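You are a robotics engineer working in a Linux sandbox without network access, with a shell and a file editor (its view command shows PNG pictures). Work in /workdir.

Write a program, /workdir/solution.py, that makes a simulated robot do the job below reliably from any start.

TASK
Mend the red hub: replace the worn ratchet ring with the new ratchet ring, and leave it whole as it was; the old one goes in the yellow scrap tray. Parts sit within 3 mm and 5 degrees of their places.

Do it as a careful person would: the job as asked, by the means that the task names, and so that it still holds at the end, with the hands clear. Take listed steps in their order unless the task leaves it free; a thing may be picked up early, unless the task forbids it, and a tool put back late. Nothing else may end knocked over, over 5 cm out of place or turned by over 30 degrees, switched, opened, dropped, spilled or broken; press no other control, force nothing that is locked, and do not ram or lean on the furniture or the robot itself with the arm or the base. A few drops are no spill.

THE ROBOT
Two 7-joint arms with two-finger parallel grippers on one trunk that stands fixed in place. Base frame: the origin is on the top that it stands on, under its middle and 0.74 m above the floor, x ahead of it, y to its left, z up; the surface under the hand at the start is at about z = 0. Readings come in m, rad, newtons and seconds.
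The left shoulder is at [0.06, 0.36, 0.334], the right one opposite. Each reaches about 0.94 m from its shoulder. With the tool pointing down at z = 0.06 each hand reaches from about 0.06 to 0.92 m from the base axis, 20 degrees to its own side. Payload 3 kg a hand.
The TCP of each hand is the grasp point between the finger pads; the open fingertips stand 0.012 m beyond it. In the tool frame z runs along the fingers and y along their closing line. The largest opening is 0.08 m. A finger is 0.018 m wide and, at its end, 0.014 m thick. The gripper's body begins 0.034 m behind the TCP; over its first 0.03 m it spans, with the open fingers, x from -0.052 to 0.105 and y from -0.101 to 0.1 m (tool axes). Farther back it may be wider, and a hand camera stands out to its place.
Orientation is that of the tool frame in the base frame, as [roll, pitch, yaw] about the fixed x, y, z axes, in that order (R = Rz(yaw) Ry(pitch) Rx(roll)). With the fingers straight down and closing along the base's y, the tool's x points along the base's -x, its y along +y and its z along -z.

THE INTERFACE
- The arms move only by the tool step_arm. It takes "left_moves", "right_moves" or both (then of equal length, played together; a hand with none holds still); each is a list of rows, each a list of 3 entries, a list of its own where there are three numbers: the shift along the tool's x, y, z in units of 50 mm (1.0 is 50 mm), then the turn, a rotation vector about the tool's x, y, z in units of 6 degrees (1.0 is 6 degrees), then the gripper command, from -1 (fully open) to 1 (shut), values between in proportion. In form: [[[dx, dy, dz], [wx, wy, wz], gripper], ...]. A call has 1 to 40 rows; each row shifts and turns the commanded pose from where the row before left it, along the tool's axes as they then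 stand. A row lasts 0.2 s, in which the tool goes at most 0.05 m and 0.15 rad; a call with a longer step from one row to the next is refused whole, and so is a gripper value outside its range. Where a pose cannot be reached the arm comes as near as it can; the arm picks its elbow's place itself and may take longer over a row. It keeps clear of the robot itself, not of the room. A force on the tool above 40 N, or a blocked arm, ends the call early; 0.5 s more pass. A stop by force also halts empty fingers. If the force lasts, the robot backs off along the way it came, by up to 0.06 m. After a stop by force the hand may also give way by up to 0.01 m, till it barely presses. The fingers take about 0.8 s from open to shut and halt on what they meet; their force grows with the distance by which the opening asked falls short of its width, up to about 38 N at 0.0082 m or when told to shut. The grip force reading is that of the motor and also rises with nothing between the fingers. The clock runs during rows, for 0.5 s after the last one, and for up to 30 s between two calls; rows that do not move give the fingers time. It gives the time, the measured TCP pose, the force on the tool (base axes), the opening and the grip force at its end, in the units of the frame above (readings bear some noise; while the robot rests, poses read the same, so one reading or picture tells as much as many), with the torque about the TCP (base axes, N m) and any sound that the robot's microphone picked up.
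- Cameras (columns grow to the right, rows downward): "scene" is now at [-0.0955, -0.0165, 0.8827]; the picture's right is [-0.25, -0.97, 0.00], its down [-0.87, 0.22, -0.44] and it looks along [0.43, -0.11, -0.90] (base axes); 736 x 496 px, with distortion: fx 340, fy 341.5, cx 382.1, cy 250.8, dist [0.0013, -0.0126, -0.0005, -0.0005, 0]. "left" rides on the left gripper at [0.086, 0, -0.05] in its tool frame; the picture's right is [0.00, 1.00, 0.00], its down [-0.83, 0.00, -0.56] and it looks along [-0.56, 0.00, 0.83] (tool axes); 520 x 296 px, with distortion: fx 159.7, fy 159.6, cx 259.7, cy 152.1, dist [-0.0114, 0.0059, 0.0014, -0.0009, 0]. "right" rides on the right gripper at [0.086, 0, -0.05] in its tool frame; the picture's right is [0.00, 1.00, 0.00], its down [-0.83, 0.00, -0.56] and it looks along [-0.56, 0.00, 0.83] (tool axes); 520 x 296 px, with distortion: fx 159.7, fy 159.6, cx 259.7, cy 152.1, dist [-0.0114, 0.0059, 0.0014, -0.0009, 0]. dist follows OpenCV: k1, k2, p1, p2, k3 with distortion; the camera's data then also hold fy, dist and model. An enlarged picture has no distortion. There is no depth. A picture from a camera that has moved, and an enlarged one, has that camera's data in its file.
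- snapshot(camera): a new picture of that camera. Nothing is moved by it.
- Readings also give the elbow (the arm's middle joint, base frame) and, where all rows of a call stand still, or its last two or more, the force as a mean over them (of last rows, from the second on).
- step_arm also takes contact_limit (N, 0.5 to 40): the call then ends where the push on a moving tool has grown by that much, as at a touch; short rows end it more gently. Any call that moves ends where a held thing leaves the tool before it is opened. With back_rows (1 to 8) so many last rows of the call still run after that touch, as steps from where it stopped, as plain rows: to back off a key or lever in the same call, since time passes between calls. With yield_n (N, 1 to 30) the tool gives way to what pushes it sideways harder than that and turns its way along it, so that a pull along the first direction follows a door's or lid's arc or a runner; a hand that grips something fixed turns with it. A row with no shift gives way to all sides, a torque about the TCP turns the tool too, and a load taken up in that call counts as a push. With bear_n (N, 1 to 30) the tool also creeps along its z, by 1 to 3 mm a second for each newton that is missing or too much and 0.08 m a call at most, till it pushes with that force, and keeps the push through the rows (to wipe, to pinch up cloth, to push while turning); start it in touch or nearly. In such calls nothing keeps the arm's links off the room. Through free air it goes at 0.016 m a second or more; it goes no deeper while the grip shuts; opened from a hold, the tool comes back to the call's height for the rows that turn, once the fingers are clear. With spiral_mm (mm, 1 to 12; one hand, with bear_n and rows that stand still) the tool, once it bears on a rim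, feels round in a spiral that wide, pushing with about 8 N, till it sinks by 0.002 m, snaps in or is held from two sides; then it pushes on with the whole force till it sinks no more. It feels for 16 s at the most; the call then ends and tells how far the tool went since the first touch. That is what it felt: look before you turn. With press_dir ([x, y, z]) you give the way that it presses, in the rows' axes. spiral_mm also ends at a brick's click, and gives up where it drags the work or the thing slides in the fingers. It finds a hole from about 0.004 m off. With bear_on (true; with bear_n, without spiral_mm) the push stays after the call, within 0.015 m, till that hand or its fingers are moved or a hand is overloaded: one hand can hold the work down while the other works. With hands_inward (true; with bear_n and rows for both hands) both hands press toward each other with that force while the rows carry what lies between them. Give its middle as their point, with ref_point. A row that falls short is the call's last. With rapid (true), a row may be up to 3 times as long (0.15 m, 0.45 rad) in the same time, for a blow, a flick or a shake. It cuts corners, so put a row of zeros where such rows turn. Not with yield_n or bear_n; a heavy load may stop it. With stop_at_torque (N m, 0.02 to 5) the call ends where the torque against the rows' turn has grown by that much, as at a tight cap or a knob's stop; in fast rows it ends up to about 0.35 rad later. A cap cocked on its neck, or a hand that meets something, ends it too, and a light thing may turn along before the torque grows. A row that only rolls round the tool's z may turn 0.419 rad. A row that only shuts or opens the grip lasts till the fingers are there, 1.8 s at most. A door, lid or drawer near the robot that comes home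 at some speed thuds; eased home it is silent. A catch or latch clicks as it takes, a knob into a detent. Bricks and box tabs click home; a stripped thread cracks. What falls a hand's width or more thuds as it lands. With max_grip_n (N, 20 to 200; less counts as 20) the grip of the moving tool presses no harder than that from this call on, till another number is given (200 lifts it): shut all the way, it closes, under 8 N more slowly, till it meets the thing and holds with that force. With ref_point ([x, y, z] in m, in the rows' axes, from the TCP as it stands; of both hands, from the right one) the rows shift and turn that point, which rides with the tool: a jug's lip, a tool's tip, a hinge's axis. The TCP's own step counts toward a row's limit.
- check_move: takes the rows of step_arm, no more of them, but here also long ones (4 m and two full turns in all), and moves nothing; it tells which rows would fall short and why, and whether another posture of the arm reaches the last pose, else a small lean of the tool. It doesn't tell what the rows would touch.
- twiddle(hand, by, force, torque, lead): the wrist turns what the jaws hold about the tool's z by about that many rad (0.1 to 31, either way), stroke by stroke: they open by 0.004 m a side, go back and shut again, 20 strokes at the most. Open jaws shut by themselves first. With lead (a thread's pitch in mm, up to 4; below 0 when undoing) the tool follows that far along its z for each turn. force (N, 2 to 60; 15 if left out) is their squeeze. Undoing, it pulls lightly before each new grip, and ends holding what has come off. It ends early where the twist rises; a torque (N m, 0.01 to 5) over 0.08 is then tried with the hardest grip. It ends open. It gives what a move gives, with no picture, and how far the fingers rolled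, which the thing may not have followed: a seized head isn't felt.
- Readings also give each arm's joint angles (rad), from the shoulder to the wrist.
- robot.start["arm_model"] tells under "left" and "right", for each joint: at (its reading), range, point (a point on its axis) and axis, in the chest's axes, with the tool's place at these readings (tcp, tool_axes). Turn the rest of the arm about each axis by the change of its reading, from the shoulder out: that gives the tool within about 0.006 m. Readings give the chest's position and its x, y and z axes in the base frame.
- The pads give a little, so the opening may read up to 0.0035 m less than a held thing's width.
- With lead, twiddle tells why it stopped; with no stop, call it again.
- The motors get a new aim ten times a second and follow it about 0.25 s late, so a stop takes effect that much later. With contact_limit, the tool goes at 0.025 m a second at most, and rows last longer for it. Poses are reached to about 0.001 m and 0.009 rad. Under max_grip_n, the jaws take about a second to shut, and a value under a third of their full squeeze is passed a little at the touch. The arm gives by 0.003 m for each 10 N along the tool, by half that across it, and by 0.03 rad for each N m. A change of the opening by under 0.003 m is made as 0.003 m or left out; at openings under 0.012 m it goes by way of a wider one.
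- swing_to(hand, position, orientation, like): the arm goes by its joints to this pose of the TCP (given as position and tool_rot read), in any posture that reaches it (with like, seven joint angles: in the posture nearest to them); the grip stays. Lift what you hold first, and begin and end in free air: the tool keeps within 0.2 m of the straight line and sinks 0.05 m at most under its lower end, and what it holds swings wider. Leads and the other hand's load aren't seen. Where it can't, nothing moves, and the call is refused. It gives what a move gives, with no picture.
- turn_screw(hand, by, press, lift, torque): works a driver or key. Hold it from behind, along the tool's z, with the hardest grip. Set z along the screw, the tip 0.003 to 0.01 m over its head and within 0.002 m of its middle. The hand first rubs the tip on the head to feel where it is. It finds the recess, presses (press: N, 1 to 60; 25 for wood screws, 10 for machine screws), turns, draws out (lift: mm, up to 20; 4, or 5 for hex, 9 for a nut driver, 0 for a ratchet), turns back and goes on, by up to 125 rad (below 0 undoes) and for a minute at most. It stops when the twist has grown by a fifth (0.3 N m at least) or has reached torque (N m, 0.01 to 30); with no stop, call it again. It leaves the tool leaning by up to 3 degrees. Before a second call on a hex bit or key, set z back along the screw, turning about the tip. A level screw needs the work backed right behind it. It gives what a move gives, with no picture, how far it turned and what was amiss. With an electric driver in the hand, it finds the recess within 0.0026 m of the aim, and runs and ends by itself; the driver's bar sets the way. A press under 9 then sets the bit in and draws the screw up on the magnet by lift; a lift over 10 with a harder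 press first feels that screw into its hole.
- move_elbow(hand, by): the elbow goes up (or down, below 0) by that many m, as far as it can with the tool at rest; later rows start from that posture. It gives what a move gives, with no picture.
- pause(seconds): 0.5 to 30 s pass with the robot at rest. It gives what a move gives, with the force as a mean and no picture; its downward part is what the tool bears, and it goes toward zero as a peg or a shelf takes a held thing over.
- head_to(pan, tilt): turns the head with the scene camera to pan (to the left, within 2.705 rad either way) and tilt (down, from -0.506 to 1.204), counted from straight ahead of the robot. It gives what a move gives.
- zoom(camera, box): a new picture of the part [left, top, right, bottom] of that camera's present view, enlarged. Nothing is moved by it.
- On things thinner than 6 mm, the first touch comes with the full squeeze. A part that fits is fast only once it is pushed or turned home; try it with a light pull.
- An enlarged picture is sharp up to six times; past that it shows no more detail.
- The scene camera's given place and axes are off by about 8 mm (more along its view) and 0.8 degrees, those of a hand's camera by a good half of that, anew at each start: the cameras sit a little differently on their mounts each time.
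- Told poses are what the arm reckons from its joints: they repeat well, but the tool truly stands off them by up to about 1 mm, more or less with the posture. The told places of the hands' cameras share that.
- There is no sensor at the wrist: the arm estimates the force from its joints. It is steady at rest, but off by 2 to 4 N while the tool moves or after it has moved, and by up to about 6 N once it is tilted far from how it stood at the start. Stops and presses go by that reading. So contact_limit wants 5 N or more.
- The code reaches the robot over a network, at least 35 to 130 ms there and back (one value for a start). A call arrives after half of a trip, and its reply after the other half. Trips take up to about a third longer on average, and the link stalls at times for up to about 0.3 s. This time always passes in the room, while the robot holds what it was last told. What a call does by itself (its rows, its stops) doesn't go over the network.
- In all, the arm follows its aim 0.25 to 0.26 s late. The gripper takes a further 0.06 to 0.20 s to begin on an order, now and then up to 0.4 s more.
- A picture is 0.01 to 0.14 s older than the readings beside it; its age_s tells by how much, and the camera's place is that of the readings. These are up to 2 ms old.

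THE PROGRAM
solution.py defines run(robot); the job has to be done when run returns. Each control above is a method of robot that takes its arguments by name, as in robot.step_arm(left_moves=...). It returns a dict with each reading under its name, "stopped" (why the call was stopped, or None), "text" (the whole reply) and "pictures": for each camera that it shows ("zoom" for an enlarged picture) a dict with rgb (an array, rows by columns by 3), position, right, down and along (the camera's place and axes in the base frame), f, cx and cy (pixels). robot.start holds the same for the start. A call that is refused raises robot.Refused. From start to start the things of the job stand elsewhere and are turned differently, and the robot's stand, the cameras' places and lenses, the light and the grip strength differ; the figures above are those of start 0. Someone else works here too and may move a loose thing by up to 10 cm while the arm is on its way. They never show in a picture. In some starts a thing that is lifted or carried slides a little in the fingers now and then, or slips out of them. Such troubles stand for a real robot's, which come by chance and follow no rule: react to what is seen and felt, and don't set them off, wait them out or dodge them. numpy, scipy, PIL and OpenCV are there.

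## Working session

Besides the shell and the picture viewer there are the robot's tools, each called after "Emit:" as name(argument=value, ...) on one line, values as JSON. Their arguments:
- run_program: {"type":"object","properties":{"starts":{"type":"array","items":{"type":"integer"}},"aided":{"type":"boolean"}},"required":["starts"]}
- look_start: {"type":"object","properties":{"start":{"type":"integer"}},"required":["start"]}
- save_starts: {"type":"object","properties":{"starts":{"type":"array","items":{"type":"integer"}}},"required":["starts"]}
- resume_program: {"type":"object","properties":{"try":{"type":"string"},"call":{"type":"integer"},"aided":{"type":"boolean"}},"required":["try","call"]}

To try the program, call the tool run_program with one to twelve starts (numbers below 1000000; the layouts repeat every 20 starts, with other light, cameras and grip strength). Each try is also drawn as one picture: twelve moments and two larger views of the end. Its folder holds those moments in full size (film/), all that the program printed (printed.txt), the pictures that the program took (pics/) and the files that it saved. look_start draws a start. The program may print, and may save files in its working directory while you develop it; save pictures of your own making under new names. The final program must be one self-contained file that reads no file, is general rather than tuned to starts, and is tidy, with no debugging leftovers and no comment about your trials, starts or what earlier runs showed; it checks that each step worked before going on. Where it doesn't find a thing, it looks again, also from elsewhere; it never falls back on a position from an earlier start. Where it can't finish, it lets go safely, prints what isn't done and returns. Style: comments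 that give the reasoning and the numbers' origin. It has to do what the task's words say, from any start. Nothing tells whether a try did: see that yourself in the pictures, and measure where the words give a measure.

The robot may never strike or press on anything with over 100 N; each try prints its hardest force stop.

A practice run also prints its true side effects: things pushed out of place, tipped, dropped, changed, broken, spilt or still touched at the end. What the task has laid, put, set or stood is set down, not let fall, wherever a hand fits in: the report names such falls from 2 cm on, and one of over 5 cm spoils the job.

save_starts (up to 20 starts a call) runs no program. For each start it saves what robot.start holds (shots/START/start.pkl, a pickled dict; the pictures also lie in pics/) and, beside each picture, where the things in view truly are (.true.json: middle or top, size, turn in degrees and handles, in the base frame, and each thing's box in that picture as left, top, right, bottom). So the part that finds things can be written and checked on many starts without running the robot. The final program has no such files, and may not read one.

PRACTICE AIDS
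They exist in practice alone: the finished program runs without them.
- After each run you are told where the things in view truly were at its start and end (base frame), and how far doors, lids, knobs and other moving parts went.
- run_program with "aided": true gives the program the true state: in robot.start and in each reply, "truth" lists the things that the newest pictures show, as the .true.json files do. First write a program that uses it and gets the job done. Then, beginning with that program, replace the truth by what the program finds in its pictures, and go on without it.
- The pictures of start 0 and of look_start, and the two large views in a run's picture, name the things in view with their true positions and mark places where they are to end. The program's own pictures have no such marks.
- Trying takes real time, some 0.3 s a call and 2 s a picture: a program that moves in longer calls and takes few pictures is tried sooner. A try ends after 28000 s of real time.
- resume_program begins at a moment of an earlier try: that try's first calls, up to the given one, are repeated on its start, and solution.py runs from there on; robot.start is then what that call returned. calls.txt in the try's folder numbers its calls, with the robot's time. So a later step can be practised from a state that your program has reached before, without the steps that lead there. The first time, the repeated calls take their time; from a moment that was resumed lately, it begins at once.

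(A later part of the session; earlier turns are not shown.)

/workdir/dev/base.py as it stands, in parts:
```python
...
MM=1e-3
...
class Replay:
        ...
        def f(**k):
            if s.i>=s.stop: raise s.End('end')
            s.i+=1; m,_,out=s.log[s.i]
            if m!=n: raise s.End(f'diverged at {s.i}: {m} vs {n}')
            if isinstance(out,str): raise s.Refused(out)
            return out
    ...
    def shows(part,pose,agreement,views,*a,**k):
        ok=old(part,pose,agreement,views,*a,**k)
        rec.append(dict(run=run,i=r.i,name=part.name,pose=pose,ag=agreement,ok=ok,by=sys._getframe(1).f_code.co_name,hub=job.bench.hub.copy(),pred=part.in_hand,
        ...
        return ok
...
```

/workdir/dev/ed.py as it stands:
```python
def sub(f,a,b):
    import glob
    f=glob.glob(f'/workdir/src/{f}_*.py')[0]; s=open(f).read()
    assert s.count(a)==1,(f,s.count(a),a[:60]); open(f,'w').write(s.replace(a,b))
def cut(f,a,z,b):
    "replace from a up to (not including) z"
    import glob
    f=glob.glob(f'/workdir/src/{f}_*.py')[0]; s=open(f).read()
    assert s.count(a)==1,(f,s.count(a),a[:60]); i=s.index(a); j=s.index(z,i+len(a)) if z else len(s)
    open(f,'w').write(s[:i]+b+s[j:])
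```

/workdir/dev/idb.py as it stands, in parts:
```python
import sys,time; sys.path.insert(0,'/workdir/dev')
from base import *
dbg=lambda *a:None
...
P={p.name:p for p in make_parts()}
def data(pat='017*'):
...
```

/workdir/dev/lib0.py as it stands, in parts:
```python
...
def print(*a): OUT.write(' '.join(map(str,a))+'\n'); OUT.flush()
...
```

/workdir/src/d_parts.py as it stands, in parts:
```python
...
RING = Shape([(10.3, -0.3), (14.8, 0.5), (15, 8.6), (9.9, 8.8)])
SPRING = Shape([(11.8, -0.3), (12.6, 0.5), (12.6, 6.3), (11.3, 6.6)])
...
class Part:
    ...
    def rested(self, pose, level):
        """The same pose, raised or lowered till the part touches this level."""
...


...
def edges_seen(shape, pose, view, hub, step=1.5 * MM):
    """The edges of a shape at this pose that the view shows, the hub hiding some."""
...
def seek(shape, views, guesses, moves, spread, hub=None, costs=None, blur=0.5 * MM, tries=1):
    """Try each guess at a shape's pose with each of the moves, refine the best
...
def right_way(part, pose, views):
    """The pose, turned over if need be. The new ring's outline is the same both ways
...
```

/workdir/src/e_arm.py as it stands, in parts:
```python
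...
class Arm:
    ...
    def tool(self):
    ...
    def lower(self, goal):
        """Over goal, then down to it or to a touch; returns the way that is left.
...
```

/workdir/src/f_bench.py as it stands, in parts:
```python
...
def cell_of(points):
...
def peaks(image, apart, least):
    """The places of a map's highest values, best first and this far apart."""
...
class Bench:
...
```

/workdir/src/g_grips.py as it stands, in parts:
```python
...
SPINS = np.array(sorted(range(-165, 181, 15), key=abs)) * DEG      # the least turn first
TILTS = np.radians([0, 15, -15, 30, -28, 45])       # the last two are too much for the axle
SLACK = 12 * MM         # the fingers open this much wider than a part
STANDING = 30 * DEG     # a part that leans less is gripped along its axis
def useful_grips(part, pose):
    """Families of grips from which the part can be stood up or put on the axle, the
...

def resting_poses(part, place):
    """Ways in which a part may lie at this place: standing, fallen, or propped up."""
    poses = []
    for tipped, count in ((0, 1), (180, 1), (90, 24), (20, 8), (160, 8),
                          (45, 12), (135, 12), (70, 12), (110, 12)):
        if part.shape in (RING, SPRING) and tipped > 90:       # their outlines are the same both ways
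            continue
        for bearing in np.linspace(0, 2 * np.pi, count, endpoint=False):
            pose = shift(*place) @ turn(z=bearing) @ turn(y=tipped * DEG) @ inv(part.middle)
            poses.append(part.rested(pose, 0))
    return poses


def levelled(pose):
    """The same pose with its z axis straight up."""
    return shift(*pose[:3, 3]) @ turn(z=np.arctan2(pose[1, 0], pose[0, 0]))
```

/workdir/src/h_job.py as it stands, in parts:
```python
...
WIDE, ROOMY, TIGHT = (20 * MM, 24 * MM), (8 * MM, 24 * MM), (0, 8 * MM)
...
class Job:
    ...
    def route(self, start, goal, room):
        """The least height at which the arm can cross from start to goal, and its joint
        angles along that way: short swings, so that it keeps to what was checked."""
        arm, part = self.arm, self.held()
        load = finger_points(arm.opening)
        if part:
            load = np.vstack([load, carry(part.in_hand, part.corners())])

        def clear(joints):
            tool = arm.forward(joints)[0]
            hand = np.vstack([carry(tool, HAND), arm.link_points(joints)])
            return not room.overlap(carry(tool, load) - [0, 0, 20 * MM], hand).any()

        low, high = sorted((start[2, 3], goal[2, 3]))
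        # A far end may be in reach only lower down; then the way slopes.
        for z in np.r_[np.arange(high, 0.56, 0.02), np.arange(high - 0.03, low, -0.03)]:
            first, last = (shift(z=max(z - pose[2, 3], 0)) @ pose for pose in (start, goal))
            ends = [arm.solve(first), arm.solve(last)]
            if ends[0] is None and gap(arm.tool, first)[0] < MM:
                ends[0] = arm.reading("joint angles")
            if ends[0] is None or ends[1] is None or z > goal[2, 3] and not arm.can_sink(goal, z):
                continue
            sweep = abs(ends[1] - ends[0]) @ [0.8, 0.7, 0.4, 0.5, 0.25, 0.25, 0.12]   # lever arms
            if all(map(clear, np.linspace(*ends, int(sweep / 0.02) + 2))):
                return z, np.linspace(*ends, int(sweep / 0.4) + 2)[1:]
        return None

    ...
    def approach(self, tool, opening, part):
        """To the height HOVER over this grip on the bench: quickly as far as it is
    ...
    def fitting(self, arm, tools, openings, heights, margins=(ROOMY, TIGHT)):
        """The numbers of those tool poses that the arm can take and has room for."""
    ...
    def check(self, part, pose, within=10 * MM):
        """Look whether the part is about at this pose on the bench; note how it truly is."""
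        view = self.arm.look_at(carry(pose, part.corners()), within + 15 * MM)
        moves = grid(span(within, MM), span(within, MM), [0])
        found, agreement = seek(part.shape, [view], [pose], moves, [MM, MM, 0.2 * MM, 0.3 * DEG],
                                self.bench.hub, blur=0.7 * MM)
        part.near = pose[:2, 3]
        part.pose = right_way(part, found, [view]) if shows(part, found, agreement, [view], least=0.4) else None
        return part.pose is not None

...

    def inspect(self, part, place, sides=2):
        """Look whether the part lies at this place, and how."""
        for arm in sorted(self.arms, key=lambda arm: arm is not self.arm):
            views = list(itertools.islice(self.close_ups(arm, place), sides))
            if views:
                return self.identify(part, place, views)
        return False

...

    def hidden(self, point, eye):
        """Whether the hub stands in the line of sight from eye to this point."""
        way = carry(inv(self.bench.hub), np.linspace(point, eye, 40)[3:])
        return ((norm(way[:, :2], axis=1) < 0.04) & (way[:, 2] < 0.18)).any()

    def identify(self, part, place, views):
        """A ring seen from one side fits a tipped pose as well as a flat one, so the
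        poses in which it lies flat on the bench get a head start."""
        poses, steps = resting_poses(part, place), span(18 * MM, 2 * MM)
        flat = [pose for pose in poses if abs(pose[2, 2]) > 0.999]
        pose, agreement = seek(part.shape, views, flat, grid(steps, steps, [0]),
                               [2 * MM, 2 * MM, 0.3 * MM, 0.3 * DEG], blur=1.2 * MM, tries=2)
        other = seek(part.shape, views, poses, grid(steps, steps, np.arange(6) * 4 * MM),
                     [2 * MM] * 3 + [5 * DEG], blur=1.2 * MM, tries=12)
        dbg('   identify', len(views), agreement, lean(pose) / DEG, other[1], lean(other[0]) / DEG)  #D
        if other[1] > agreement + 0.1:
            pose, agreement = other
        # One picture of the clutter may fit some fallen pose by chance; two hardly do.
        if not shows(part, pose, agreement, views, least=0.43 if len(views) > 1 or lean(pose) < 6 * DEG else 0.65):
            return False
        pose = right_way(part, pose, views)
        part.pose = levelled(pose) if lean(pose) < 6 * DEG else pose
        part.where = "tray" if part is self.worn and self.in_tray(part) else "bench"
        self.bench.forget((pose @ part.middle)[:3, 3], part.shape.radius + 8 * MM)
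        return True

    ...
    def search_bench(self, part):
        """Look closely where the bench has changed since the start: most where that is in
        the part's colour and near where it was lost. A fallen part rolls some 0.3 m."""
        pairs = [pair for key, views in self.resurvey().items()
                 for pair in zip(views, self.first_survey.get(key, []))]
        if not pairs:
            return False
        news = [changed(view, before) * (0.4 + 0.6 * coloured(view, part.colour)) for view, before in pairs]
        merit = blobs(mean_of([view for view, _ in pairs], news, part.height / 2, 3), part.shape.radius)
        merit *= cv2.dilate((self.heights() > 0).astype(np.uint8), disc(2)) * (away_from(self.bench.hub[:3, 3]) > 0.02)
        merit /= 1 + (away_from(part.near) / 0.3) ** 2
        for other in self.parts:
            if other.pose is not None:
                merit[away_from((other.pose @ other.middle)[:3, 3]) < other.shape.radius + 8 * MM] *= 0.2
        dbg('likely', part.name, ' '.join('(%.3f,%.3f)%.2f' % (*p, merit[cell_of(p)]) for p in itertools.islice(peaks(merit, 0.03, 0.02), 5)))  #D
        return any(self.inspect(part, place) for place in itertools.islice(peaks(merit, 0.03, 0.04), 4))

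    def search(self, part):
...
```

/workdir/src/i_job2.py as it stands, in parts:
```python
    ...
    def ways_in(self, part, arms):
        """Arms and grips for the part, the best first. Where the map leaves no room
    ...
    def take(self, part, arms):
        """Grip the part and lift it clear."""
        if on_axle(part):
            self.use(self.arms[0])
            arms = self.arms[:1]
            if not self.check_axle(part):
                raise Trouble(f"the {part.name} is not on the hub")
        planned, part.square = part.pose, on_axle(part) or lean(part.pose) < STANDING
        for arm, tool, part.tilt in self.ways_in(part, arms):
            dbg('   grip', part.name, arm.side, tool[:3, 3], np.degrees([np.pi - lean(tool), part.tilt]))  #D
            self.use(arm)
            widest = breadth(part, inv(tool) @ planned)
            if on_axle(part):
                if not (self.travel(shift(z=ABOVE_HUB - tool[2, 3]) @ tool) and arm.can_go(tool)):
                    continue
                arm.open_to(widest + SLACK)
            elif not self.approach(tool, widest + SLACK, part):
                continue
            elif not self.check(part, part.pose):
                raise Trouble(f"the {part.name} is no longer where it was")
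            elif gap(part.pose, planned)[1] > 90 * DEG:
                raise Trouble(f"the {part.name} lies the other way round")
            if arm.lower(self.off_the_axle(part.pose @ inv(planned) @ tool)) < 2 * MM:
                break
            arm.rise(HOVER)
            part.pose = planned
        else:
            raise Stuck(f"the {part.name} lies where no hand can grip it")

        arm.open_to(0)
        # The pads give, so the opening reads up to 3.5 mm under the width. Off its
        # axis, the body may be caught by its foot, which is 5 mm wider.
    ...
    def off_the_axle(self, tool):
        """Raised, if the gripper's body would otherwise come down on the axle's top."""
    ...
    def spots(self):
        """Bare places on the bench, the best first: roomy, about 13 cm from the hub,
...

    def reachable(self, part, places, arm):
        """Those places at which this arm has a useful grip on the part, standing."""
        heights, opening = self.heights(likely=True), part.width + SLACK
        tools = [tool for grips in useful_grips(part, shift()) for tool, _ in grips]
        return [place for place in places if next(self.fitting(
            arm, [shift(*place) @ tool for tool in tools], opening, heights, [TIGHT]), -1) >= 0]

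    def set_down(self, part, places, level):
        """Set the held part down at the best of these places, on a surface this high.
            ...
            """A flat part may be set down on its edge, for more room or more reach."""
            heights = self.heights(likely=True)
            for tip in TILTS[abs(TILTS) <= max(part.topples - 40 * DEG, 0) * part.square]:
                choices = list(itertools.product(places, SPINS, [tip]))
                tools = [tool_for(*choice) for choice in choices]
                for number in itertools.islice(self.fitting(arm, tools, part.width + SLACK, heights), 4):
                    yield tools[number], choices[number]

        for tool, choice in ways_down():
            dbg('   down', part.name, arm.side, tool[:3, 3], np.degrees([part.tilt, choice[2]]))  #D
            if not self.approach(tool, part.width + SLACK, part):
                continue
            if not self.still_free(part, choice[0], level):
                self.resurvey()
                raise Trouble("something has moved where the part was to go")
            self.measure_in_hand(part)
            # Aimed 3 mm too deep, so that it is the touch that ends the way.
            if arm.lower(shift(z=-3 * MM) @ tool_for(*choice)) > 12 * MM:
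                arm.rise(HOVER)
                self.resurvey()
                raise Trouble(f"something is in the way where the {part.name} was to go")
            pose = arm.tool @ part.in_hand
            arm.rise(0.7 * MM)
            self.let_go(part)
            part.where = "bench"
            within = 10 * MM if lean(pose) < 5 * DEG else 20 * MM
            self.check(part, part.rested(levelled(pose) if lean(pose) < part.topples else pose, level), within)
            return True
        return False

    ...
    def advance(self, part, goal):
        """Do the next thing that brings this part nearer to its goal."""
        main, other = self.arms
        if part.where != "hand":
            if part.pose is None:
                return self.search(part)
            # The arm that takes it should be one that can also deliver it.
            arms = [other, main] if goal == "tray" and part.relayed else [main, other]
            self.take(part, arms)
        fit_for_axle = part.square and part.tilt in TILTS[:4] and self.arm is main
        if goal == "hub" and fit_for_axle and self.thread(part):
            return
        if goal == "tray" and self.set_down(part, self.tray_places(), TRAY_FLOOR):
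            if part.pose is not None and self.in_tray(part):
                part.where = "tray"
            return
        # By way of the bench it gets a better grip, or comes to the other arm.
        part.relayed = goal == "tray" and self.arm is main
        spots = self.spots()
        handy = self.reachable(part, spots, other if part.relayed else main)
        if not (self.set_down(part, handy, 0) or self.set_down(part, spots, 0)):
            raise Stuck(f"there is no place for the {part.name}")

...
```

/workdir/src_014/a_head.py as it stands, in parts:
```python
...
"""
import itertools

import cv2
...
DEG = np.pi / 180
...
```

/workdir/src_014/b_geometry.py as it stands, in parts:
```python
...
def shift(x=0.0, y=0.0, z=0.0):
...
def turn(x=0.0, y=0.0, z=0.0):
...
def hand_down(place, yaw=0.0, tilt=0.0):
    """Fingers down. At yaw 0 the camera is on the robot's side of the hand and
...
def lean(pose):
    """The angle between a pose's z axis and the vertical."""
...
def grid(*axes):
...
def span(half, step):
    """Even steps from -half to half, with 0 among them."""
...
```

View /workdir/m.png

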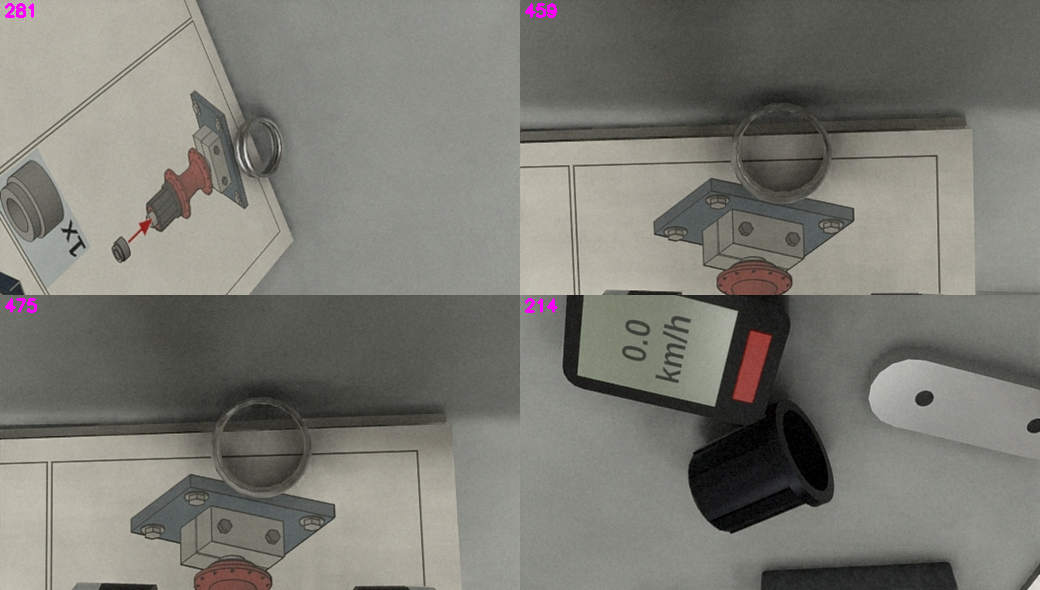

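```bash
cd /workdir && python3 - <<'E'
exec(open('dev/ed.py').read())
cut('g','def resting_poses','def levelled','''def resting_poses(part, place, tips):
    """The part on the bench at this place, tipped by these degrees toward all sides."""
    poses = []
    for tipped in np.radians(tips):
        if tipped < 100 * DEG or part.shape not in (RING, SPRING):     # these look the same both ways
            count = max(1, round(np.sin(tipped) * 18 * (1 + (len(tips) == 1))))
            poses += [part.rested(shift(*place) @ turn(z=bearing) @ turn(y=tipped) @ inv(part.middle), 0)
                      for bearing in np.arange(count) * 2 * np.pi / count]
    return poses


''')
cut('h','    def identify(','        pose = right_way(','''    def identify(self, part, place, views, least):
        """Fit the part as standing, as lying on its side, and as propped up by something.
        The likelier ways get a head start, as the others fit more by chance. One
        picture tells too little about those. On its side, the body's foot tips it by 4 degrees."""
        ways = [((0, 180), 11, 0.5, 0.08), ((94 if part is self.body else 90,), 5, 3, 0.03),
                ((15, 30, 45, 60, 75, 110, 135, 160), 2, 4, 0)]
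        steps, fits = span(12 * MM, MM), []
        for tips, levels, tipping, head_start in ways if len(views) > 1 else ways[:1]:
            moves, poses = grid(steps, steps, np.arange(levels) * 2 * MM), resting_poses(part, place, tips)
            pose, agreement = seek(part.shape, views, poses, moves, [MM, MM, 0.5 * MM, tipping * DEG],
                                   costs=[0.004 * moves[:, 2] / MM] * len(poses), blur=0.4 * MM, tries=8)
            fits.append((agreement + head_start, agreement, pose))
        dbg('   identify', len(views), *['%.2f/%.0f' % (f[1], lean(f[2]) / DEG) for f in fits])  #D
        _, agreement, pose = max(fits, key=lambda entry: entry[0])
        if not shows(part, pose, agreement, views, least=least):
            return False
''')
sub('h',"def inspect(self, part, place, sides=2):","def inspect(self, part, place, sides=2, least=0.45):")
sub('h',"return self.identify(part, place, views)","return self.identify(part, place, views, least)")
sub('h',"""        return any(self.inspect(part, place) for place in itertools.islice(peaks(merit, 0.03, 0.04), 4))
""","""        # Print on a leaflet can agree with a part by 0.5, but it has not changed by 0.2.
        return any(self.inspect(part, place, least=max(0.38, 0.7 - merit[cell_of(place)]))
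                   for place in itertools.islice(peaks(merit, 0.03, 0.07), 4))
""")
cut('h','    def hidden(','    def identify(','''    def hidden(self, point, eye):
        """Whether the hub or a part stands in the line of sight from eye to this point."""
        way = np.linspace(point, eye, 40)[3:]
        things = [(self.bench.hub, 0.04, 0.18)]
        things += [(part.pose @ part.middle, part.shape.radius + 5 * MM, part.height + 5 * MM)
                   for part in self.parts if part.pose is not None and part.where == "bench"]
        return any(((norm(way[:, :2] - pose[:2, 3], axis=1) < radius) & (way[:, 2] < top)).any()
                   for pose, radius, top in things if norm(point[:2] - pose[:2, 3]) > 0.015)

''')
sub('h',"np.arange(high - 0.03, low, -0.03)]","np.arange(high - 0.03, low, -0.03), low]")
# relays
cut('i','    def reachable(','        for tool, choice in ways_down():','''    def set_down(self, part, places, level, taker=None):
        """Set the held part down at the best of these places, on a surface this high; if a
        taker is named, so that this arm has a useful grip on it. False if there is no way."""
        arm = self.arm
        yaw = np.arctan2(-arm.tool[0, 1], arm.tool[1, 1])

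        def tool_for(place, spin, tip):
            pose = hand_down((0, 0, 0), yaw + spin, part.tilt + tip) @ part.in_hand
            if part.square and not tip:
                pose = levelled(pose)
            pose = shift(*place - (pose @ part.middle)[:2, 3]) @ pose
            return part.rested(pose, level) @ inv(part.in_hand)

        def settled(pose):
            return part.rested(levelled(pose) if lean(pose) < part.topples else pose, level)

        heights, opening = self.heights(likely=True), part.width + SLACK
        resting = settled(tool_for(np.zeros(2), 0, 0) @ part.in_hand)
        grips = [tool for family in useful_grips(part, resting) for tool, _ in family]

        @functools.cache
        def handy(x, y, spin):
            tools = [shift(x, y) @ turn(z=spin) @ tool for tool in grips]
            # Turning a part takes much room, and it may roll a little first.
            margins = [TIGHT if lean(resting) < STANDING else ROOMY]
            return next(self.fitting(taker, tools, opening, heights, margins), -1) >= 0

        def ways_down():
            """A flat part may be set down on its edge, for more room or more reach."""
            for tip in TILTS[abs(TILTS) <= max(part.topples - 40 * DEG, 0) * part.square]:
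                choices = [(place, spin, tip) for place in places for spin in SPINS]
                tools = [tool_for(*choice) for choice in choices]
                numbers = (number for number in self.fitting(arm, tools, opening, heights) if not taker
                           or handy(*choices[number][0], choices[number][1] * (lean(resting) > STANDING)))
                for number in itertools.islice(numbers, 4):
                    yield tools[number], choices[number]

''')
sub('i',"if not self.approach(tool, part.width + SLACK, part):","if not self.approach(tool, opening, part):")
sub('i',"""            within = 10 * MM if lean(pose) < 5 * DEG else 20 * MM
            self.check(part, part.rested(levelled(pose) if lean(pose) < part.topples else pose, level), within)
""","""            self.check(part, settled(pose), 10 * MM if lean(pose) < 5 * DEG else 20 * MM)
""")
sub('i',"""        spots = self.spots()
        handy = self.reachable(part, spots, other if part.relayed else main)
        if not (self.set_down(part, handy, 0) or self.set_down(part, spots, 0)):
""","""        if not any(self.set_down(part, self.spots(), 0, taker)
                   for taker in (other if part.relayed else main, None)):
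""")
sub('a',"import itertools\n","import functools\nimport itertools\n")
sub('i',"for arm, tool, part.tilt in self.ways_in(part, arms):","for attempt, (arm, tool, part.tilt) in enumerate(self.ways_in(part, arms)):")
sub('i',"""            if arm.lower(self.off_the_axle(part.pose @ inv(planned) @ tool)) < 2 * MM:
""","""            # Where the fingers keep meeting something, a shallower grip has to do.
            if arm.lower(self.off_the_axle(part.pose @ inv(planned) @ tool)) < min(2 + attempt, 5) * MM:
""")
E
cat > /tmp/c.py <<'E'
exec(open('/workdir/dev/idb.py').read())
s=open('/workdir/src/h_job.py').read(); exec(s)
class J(Job):
    def __init__(s): s.body=P['freehub body']; s.worn=None; s.bench=Bench([])
def dbg(*a):
    if a[0].strip()=='identify': global last; last=a[1:]
k=int(sys.argv[1]); seen=set()
for n,d in enumerate(data(sys.argv[2])):
    key=(d['run'],d['name'],tuple((d['place']/.02).round()))
    if key in seen or not d['there'] or d['name'].endswith('ring') and d['name']!='spring' and d['true']['tilt']==0: continue
    seen.add(key)
    if len(seen)%2!=k: continue
    part=P[d['name']]; views=list(map(mk,d['views'])); t0=time.time(); part.pose=None
    ok=J().identify(part,d['place'],views,.38)
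    print(d['run'][-3:],'%4d'%d['i'],d['name'][-6:],*last,'|',ok and (((part.pose@part.middle)[:3,3]-d['true']['centre'])*1000).round(1),ok and round(lean(part.pose)/DEG),d['true']['tilt'],'%.0fs'%(time.time()-t0),flush=True)
E
export OMP_NUM_THREADS=1; (python3 /tmp/c.py 0 '017*' > /tmp/c0 & python3 /tmp/c.py 1 '017*' > /tmp/c1; wait); sort /tmp/c0 /tmp/c1
```

```text
100  173 b body 2 0.29/0 0.67/94 0.32/135 | [-0.3  0.7 -0.5] 94 94 11s
100  528 b body 2 0.21/0 0.71/95 0.26/75 | [-0.3  0.8 -0.6] 95 94 10s
100  589 b body 2 0.19/0 0.54/94 0.27/110 | [ 0.3  0.8 -0.4] 94 94 10s
101  150 nd cap 2 0.72/180 0.34/90 0.51/15 | [ 0.2 -0.  -0.3] 180 180 4s
101  335 spring 2 0.41/0 0.41/90 0.39/14 | [-0.2 -0.9 -2.1] 0 12 4s
102  165 nd cap 2 0.24/180 0.62/90 0.35/63 | [ 0.5 -0.3 -0. ] 90 90 4s
102  294 spring 2 0.75/0 0.38/93 0.69/13 | [-0.1 -0.8 -0.9] 0 180 4s
103  141 nd cap 2 0.76/0 0.28/92 0.60/12 | [ 0.1  0.2 -0.3] 0 0 4s
103  248 spring 2 0.66/0 0.30/91 0.57/17 | [-0.2 -0.3 -0.9] 0 180 4s
104  153 nd cap 2 0.31/0 0.40/89 0.35/111 | [-3.3  0.8  0.7] 89 90 4s
104  258 spring 2 0.77/0 0.40/92 0.65/13 | [ 0.4  0.2 -0.2] 0 180 3s
104  482 b body 2 0.25/180 0.65/95 0.38/110 | [ 0.2 -0.3 -0.6] 95 94 10s
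104  831 nd cap 2 0.36/180 0.61/90 0.45/108 | [0.1 1.  0.3] 90 90 4s
105  154 nd cap 2 0.71/180 0.28/91 0.48/16 | [ 0.1 -0.2 -0.6] 180 180 5s
105  214 b body 2 0.17/180 0.62/94 0.24/76 | [-0.3 -0.5 -0.3] 94 94 10s
105  281 spring 2 0.50/0 0.36/89 0.62/44 | [ 0.4 -0.9 -1.5] 44 52 3s
105  347 n ring 2 0.63/0 0.30/92 0.55/9 | [ 0.4 -0.8 -2.2] 0 180 3s
106  153 nd cap 2 0.24/0 0.52/89 0.32/18 | [1.1 0.6 0.3] 89 90 4s
106  226 b body 2 0.77/0 0.30/94 0.45/14 | [ 0.5 -0.   0.1] 0 0 10s
106  287 spring 2 0.76/0 0.34/91 0.70/12 | [ 0.4  0.6 -0.4] 0 180 4s
107  334 b body 2 0.15/180 0.45/94 0.36/111 | [ 0.6 -0.3 -0. ] 94 94 11s
```

```bash
cd /workdir && cat > /tmp/a.py <<'E'
exec(open('/workdir/dev/idb.py').read())
ims=[]
for d in data('017_start104'):
    if d['i']==153:
        part=P[d['name']]; views=list(map(mk,d['views'])); c=np.array(d['true']['centre'])
        st=span(12*MM,MM)
        for blur in (.4,.2,0):
          for zs in ([0,2*MM],[-MM,0]):
            out=[]
            for p in resting_poses(part,d['place'],(90,)):
                mv=grid(st,st,zs); sc=0
                for v in views:
                    pose=inv(v.camera)@p; px=round(blur*MM*v.focal/pose[2,3],0)
                    sc=sc+v.agreement(pose,*edges_seen(part.shape,p,v,None),mv@v.camera[:3,:3],px)/2
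                out.append((round(float(sc.max()),2),round(np.degrees(np.arctan2(p[1,2],p[0,2]))),(((p@part.middle)[:3,3]+mv[sc.argmax()]-c)*1000).round().tolist()))
            print(blur,zs,sorted(out)[::-1][:4])
E
python3 /tmp/a.py
```

```text
0.4 [0, 0.002] [(0.35, 0, [-7.0, 1.0, 3.0]), (0.31, 10, [-3.0, 2.0, 1.0]), (0.31, -10, [-7.0, -1.0, 3.0]), (0.3, 180, [-7.0, 1.0, 1.0])]
0.4 [-0.001, 0] [(0.36, 90, [0.0, 1.0, -1.0]), (0.32, 10, [-3.0, 2.0, -1.0]), (0.32, 0, [-2.0, 1.0, 1.0]), (0.31, 180, [1.0, -1.0, -1.0])]
0.2 [0, 0.002] [(0.35, 0, [-7.0, 1.0, 3.0]), (0.31, 10, [-3.0, 2.0, 1.0]), (0.31, -10, [-7.0, -1.0, 3.0]), (0.3, 180, [-7.0, 1.0, 1.0])]
0.2 [-0.001, 0] [(0.36, 90, [0.0, 1.0, -1.0]), (0.32, 10, [-3.0, 2.0, -1.0]), (0.32, 0, [-2.0, 1.0, 1.0]), (0.31, 180, [1.0, -1.0, -1.0])]
0 [0, 0.002] [(0.36, 90, [-3.0, 1.0, 1.0]), (0.36, 0, [-7.0, 1.0, 3.0]), (0.32, 10, [-3.0, 2.0, 1.0]), (0.32, -10, [-7.0, -1.0, 3.0])]
0 [-0.001, 0] [(0.43, 90, [0.0, 1.0, -1.0]), (0.36, -90, [3.0, -4.0, -1.0]), (0.35, 180, [1.0, -2.0, -1.0]), (0.34, 0, [0.0, 1.0, -1.0])]
```

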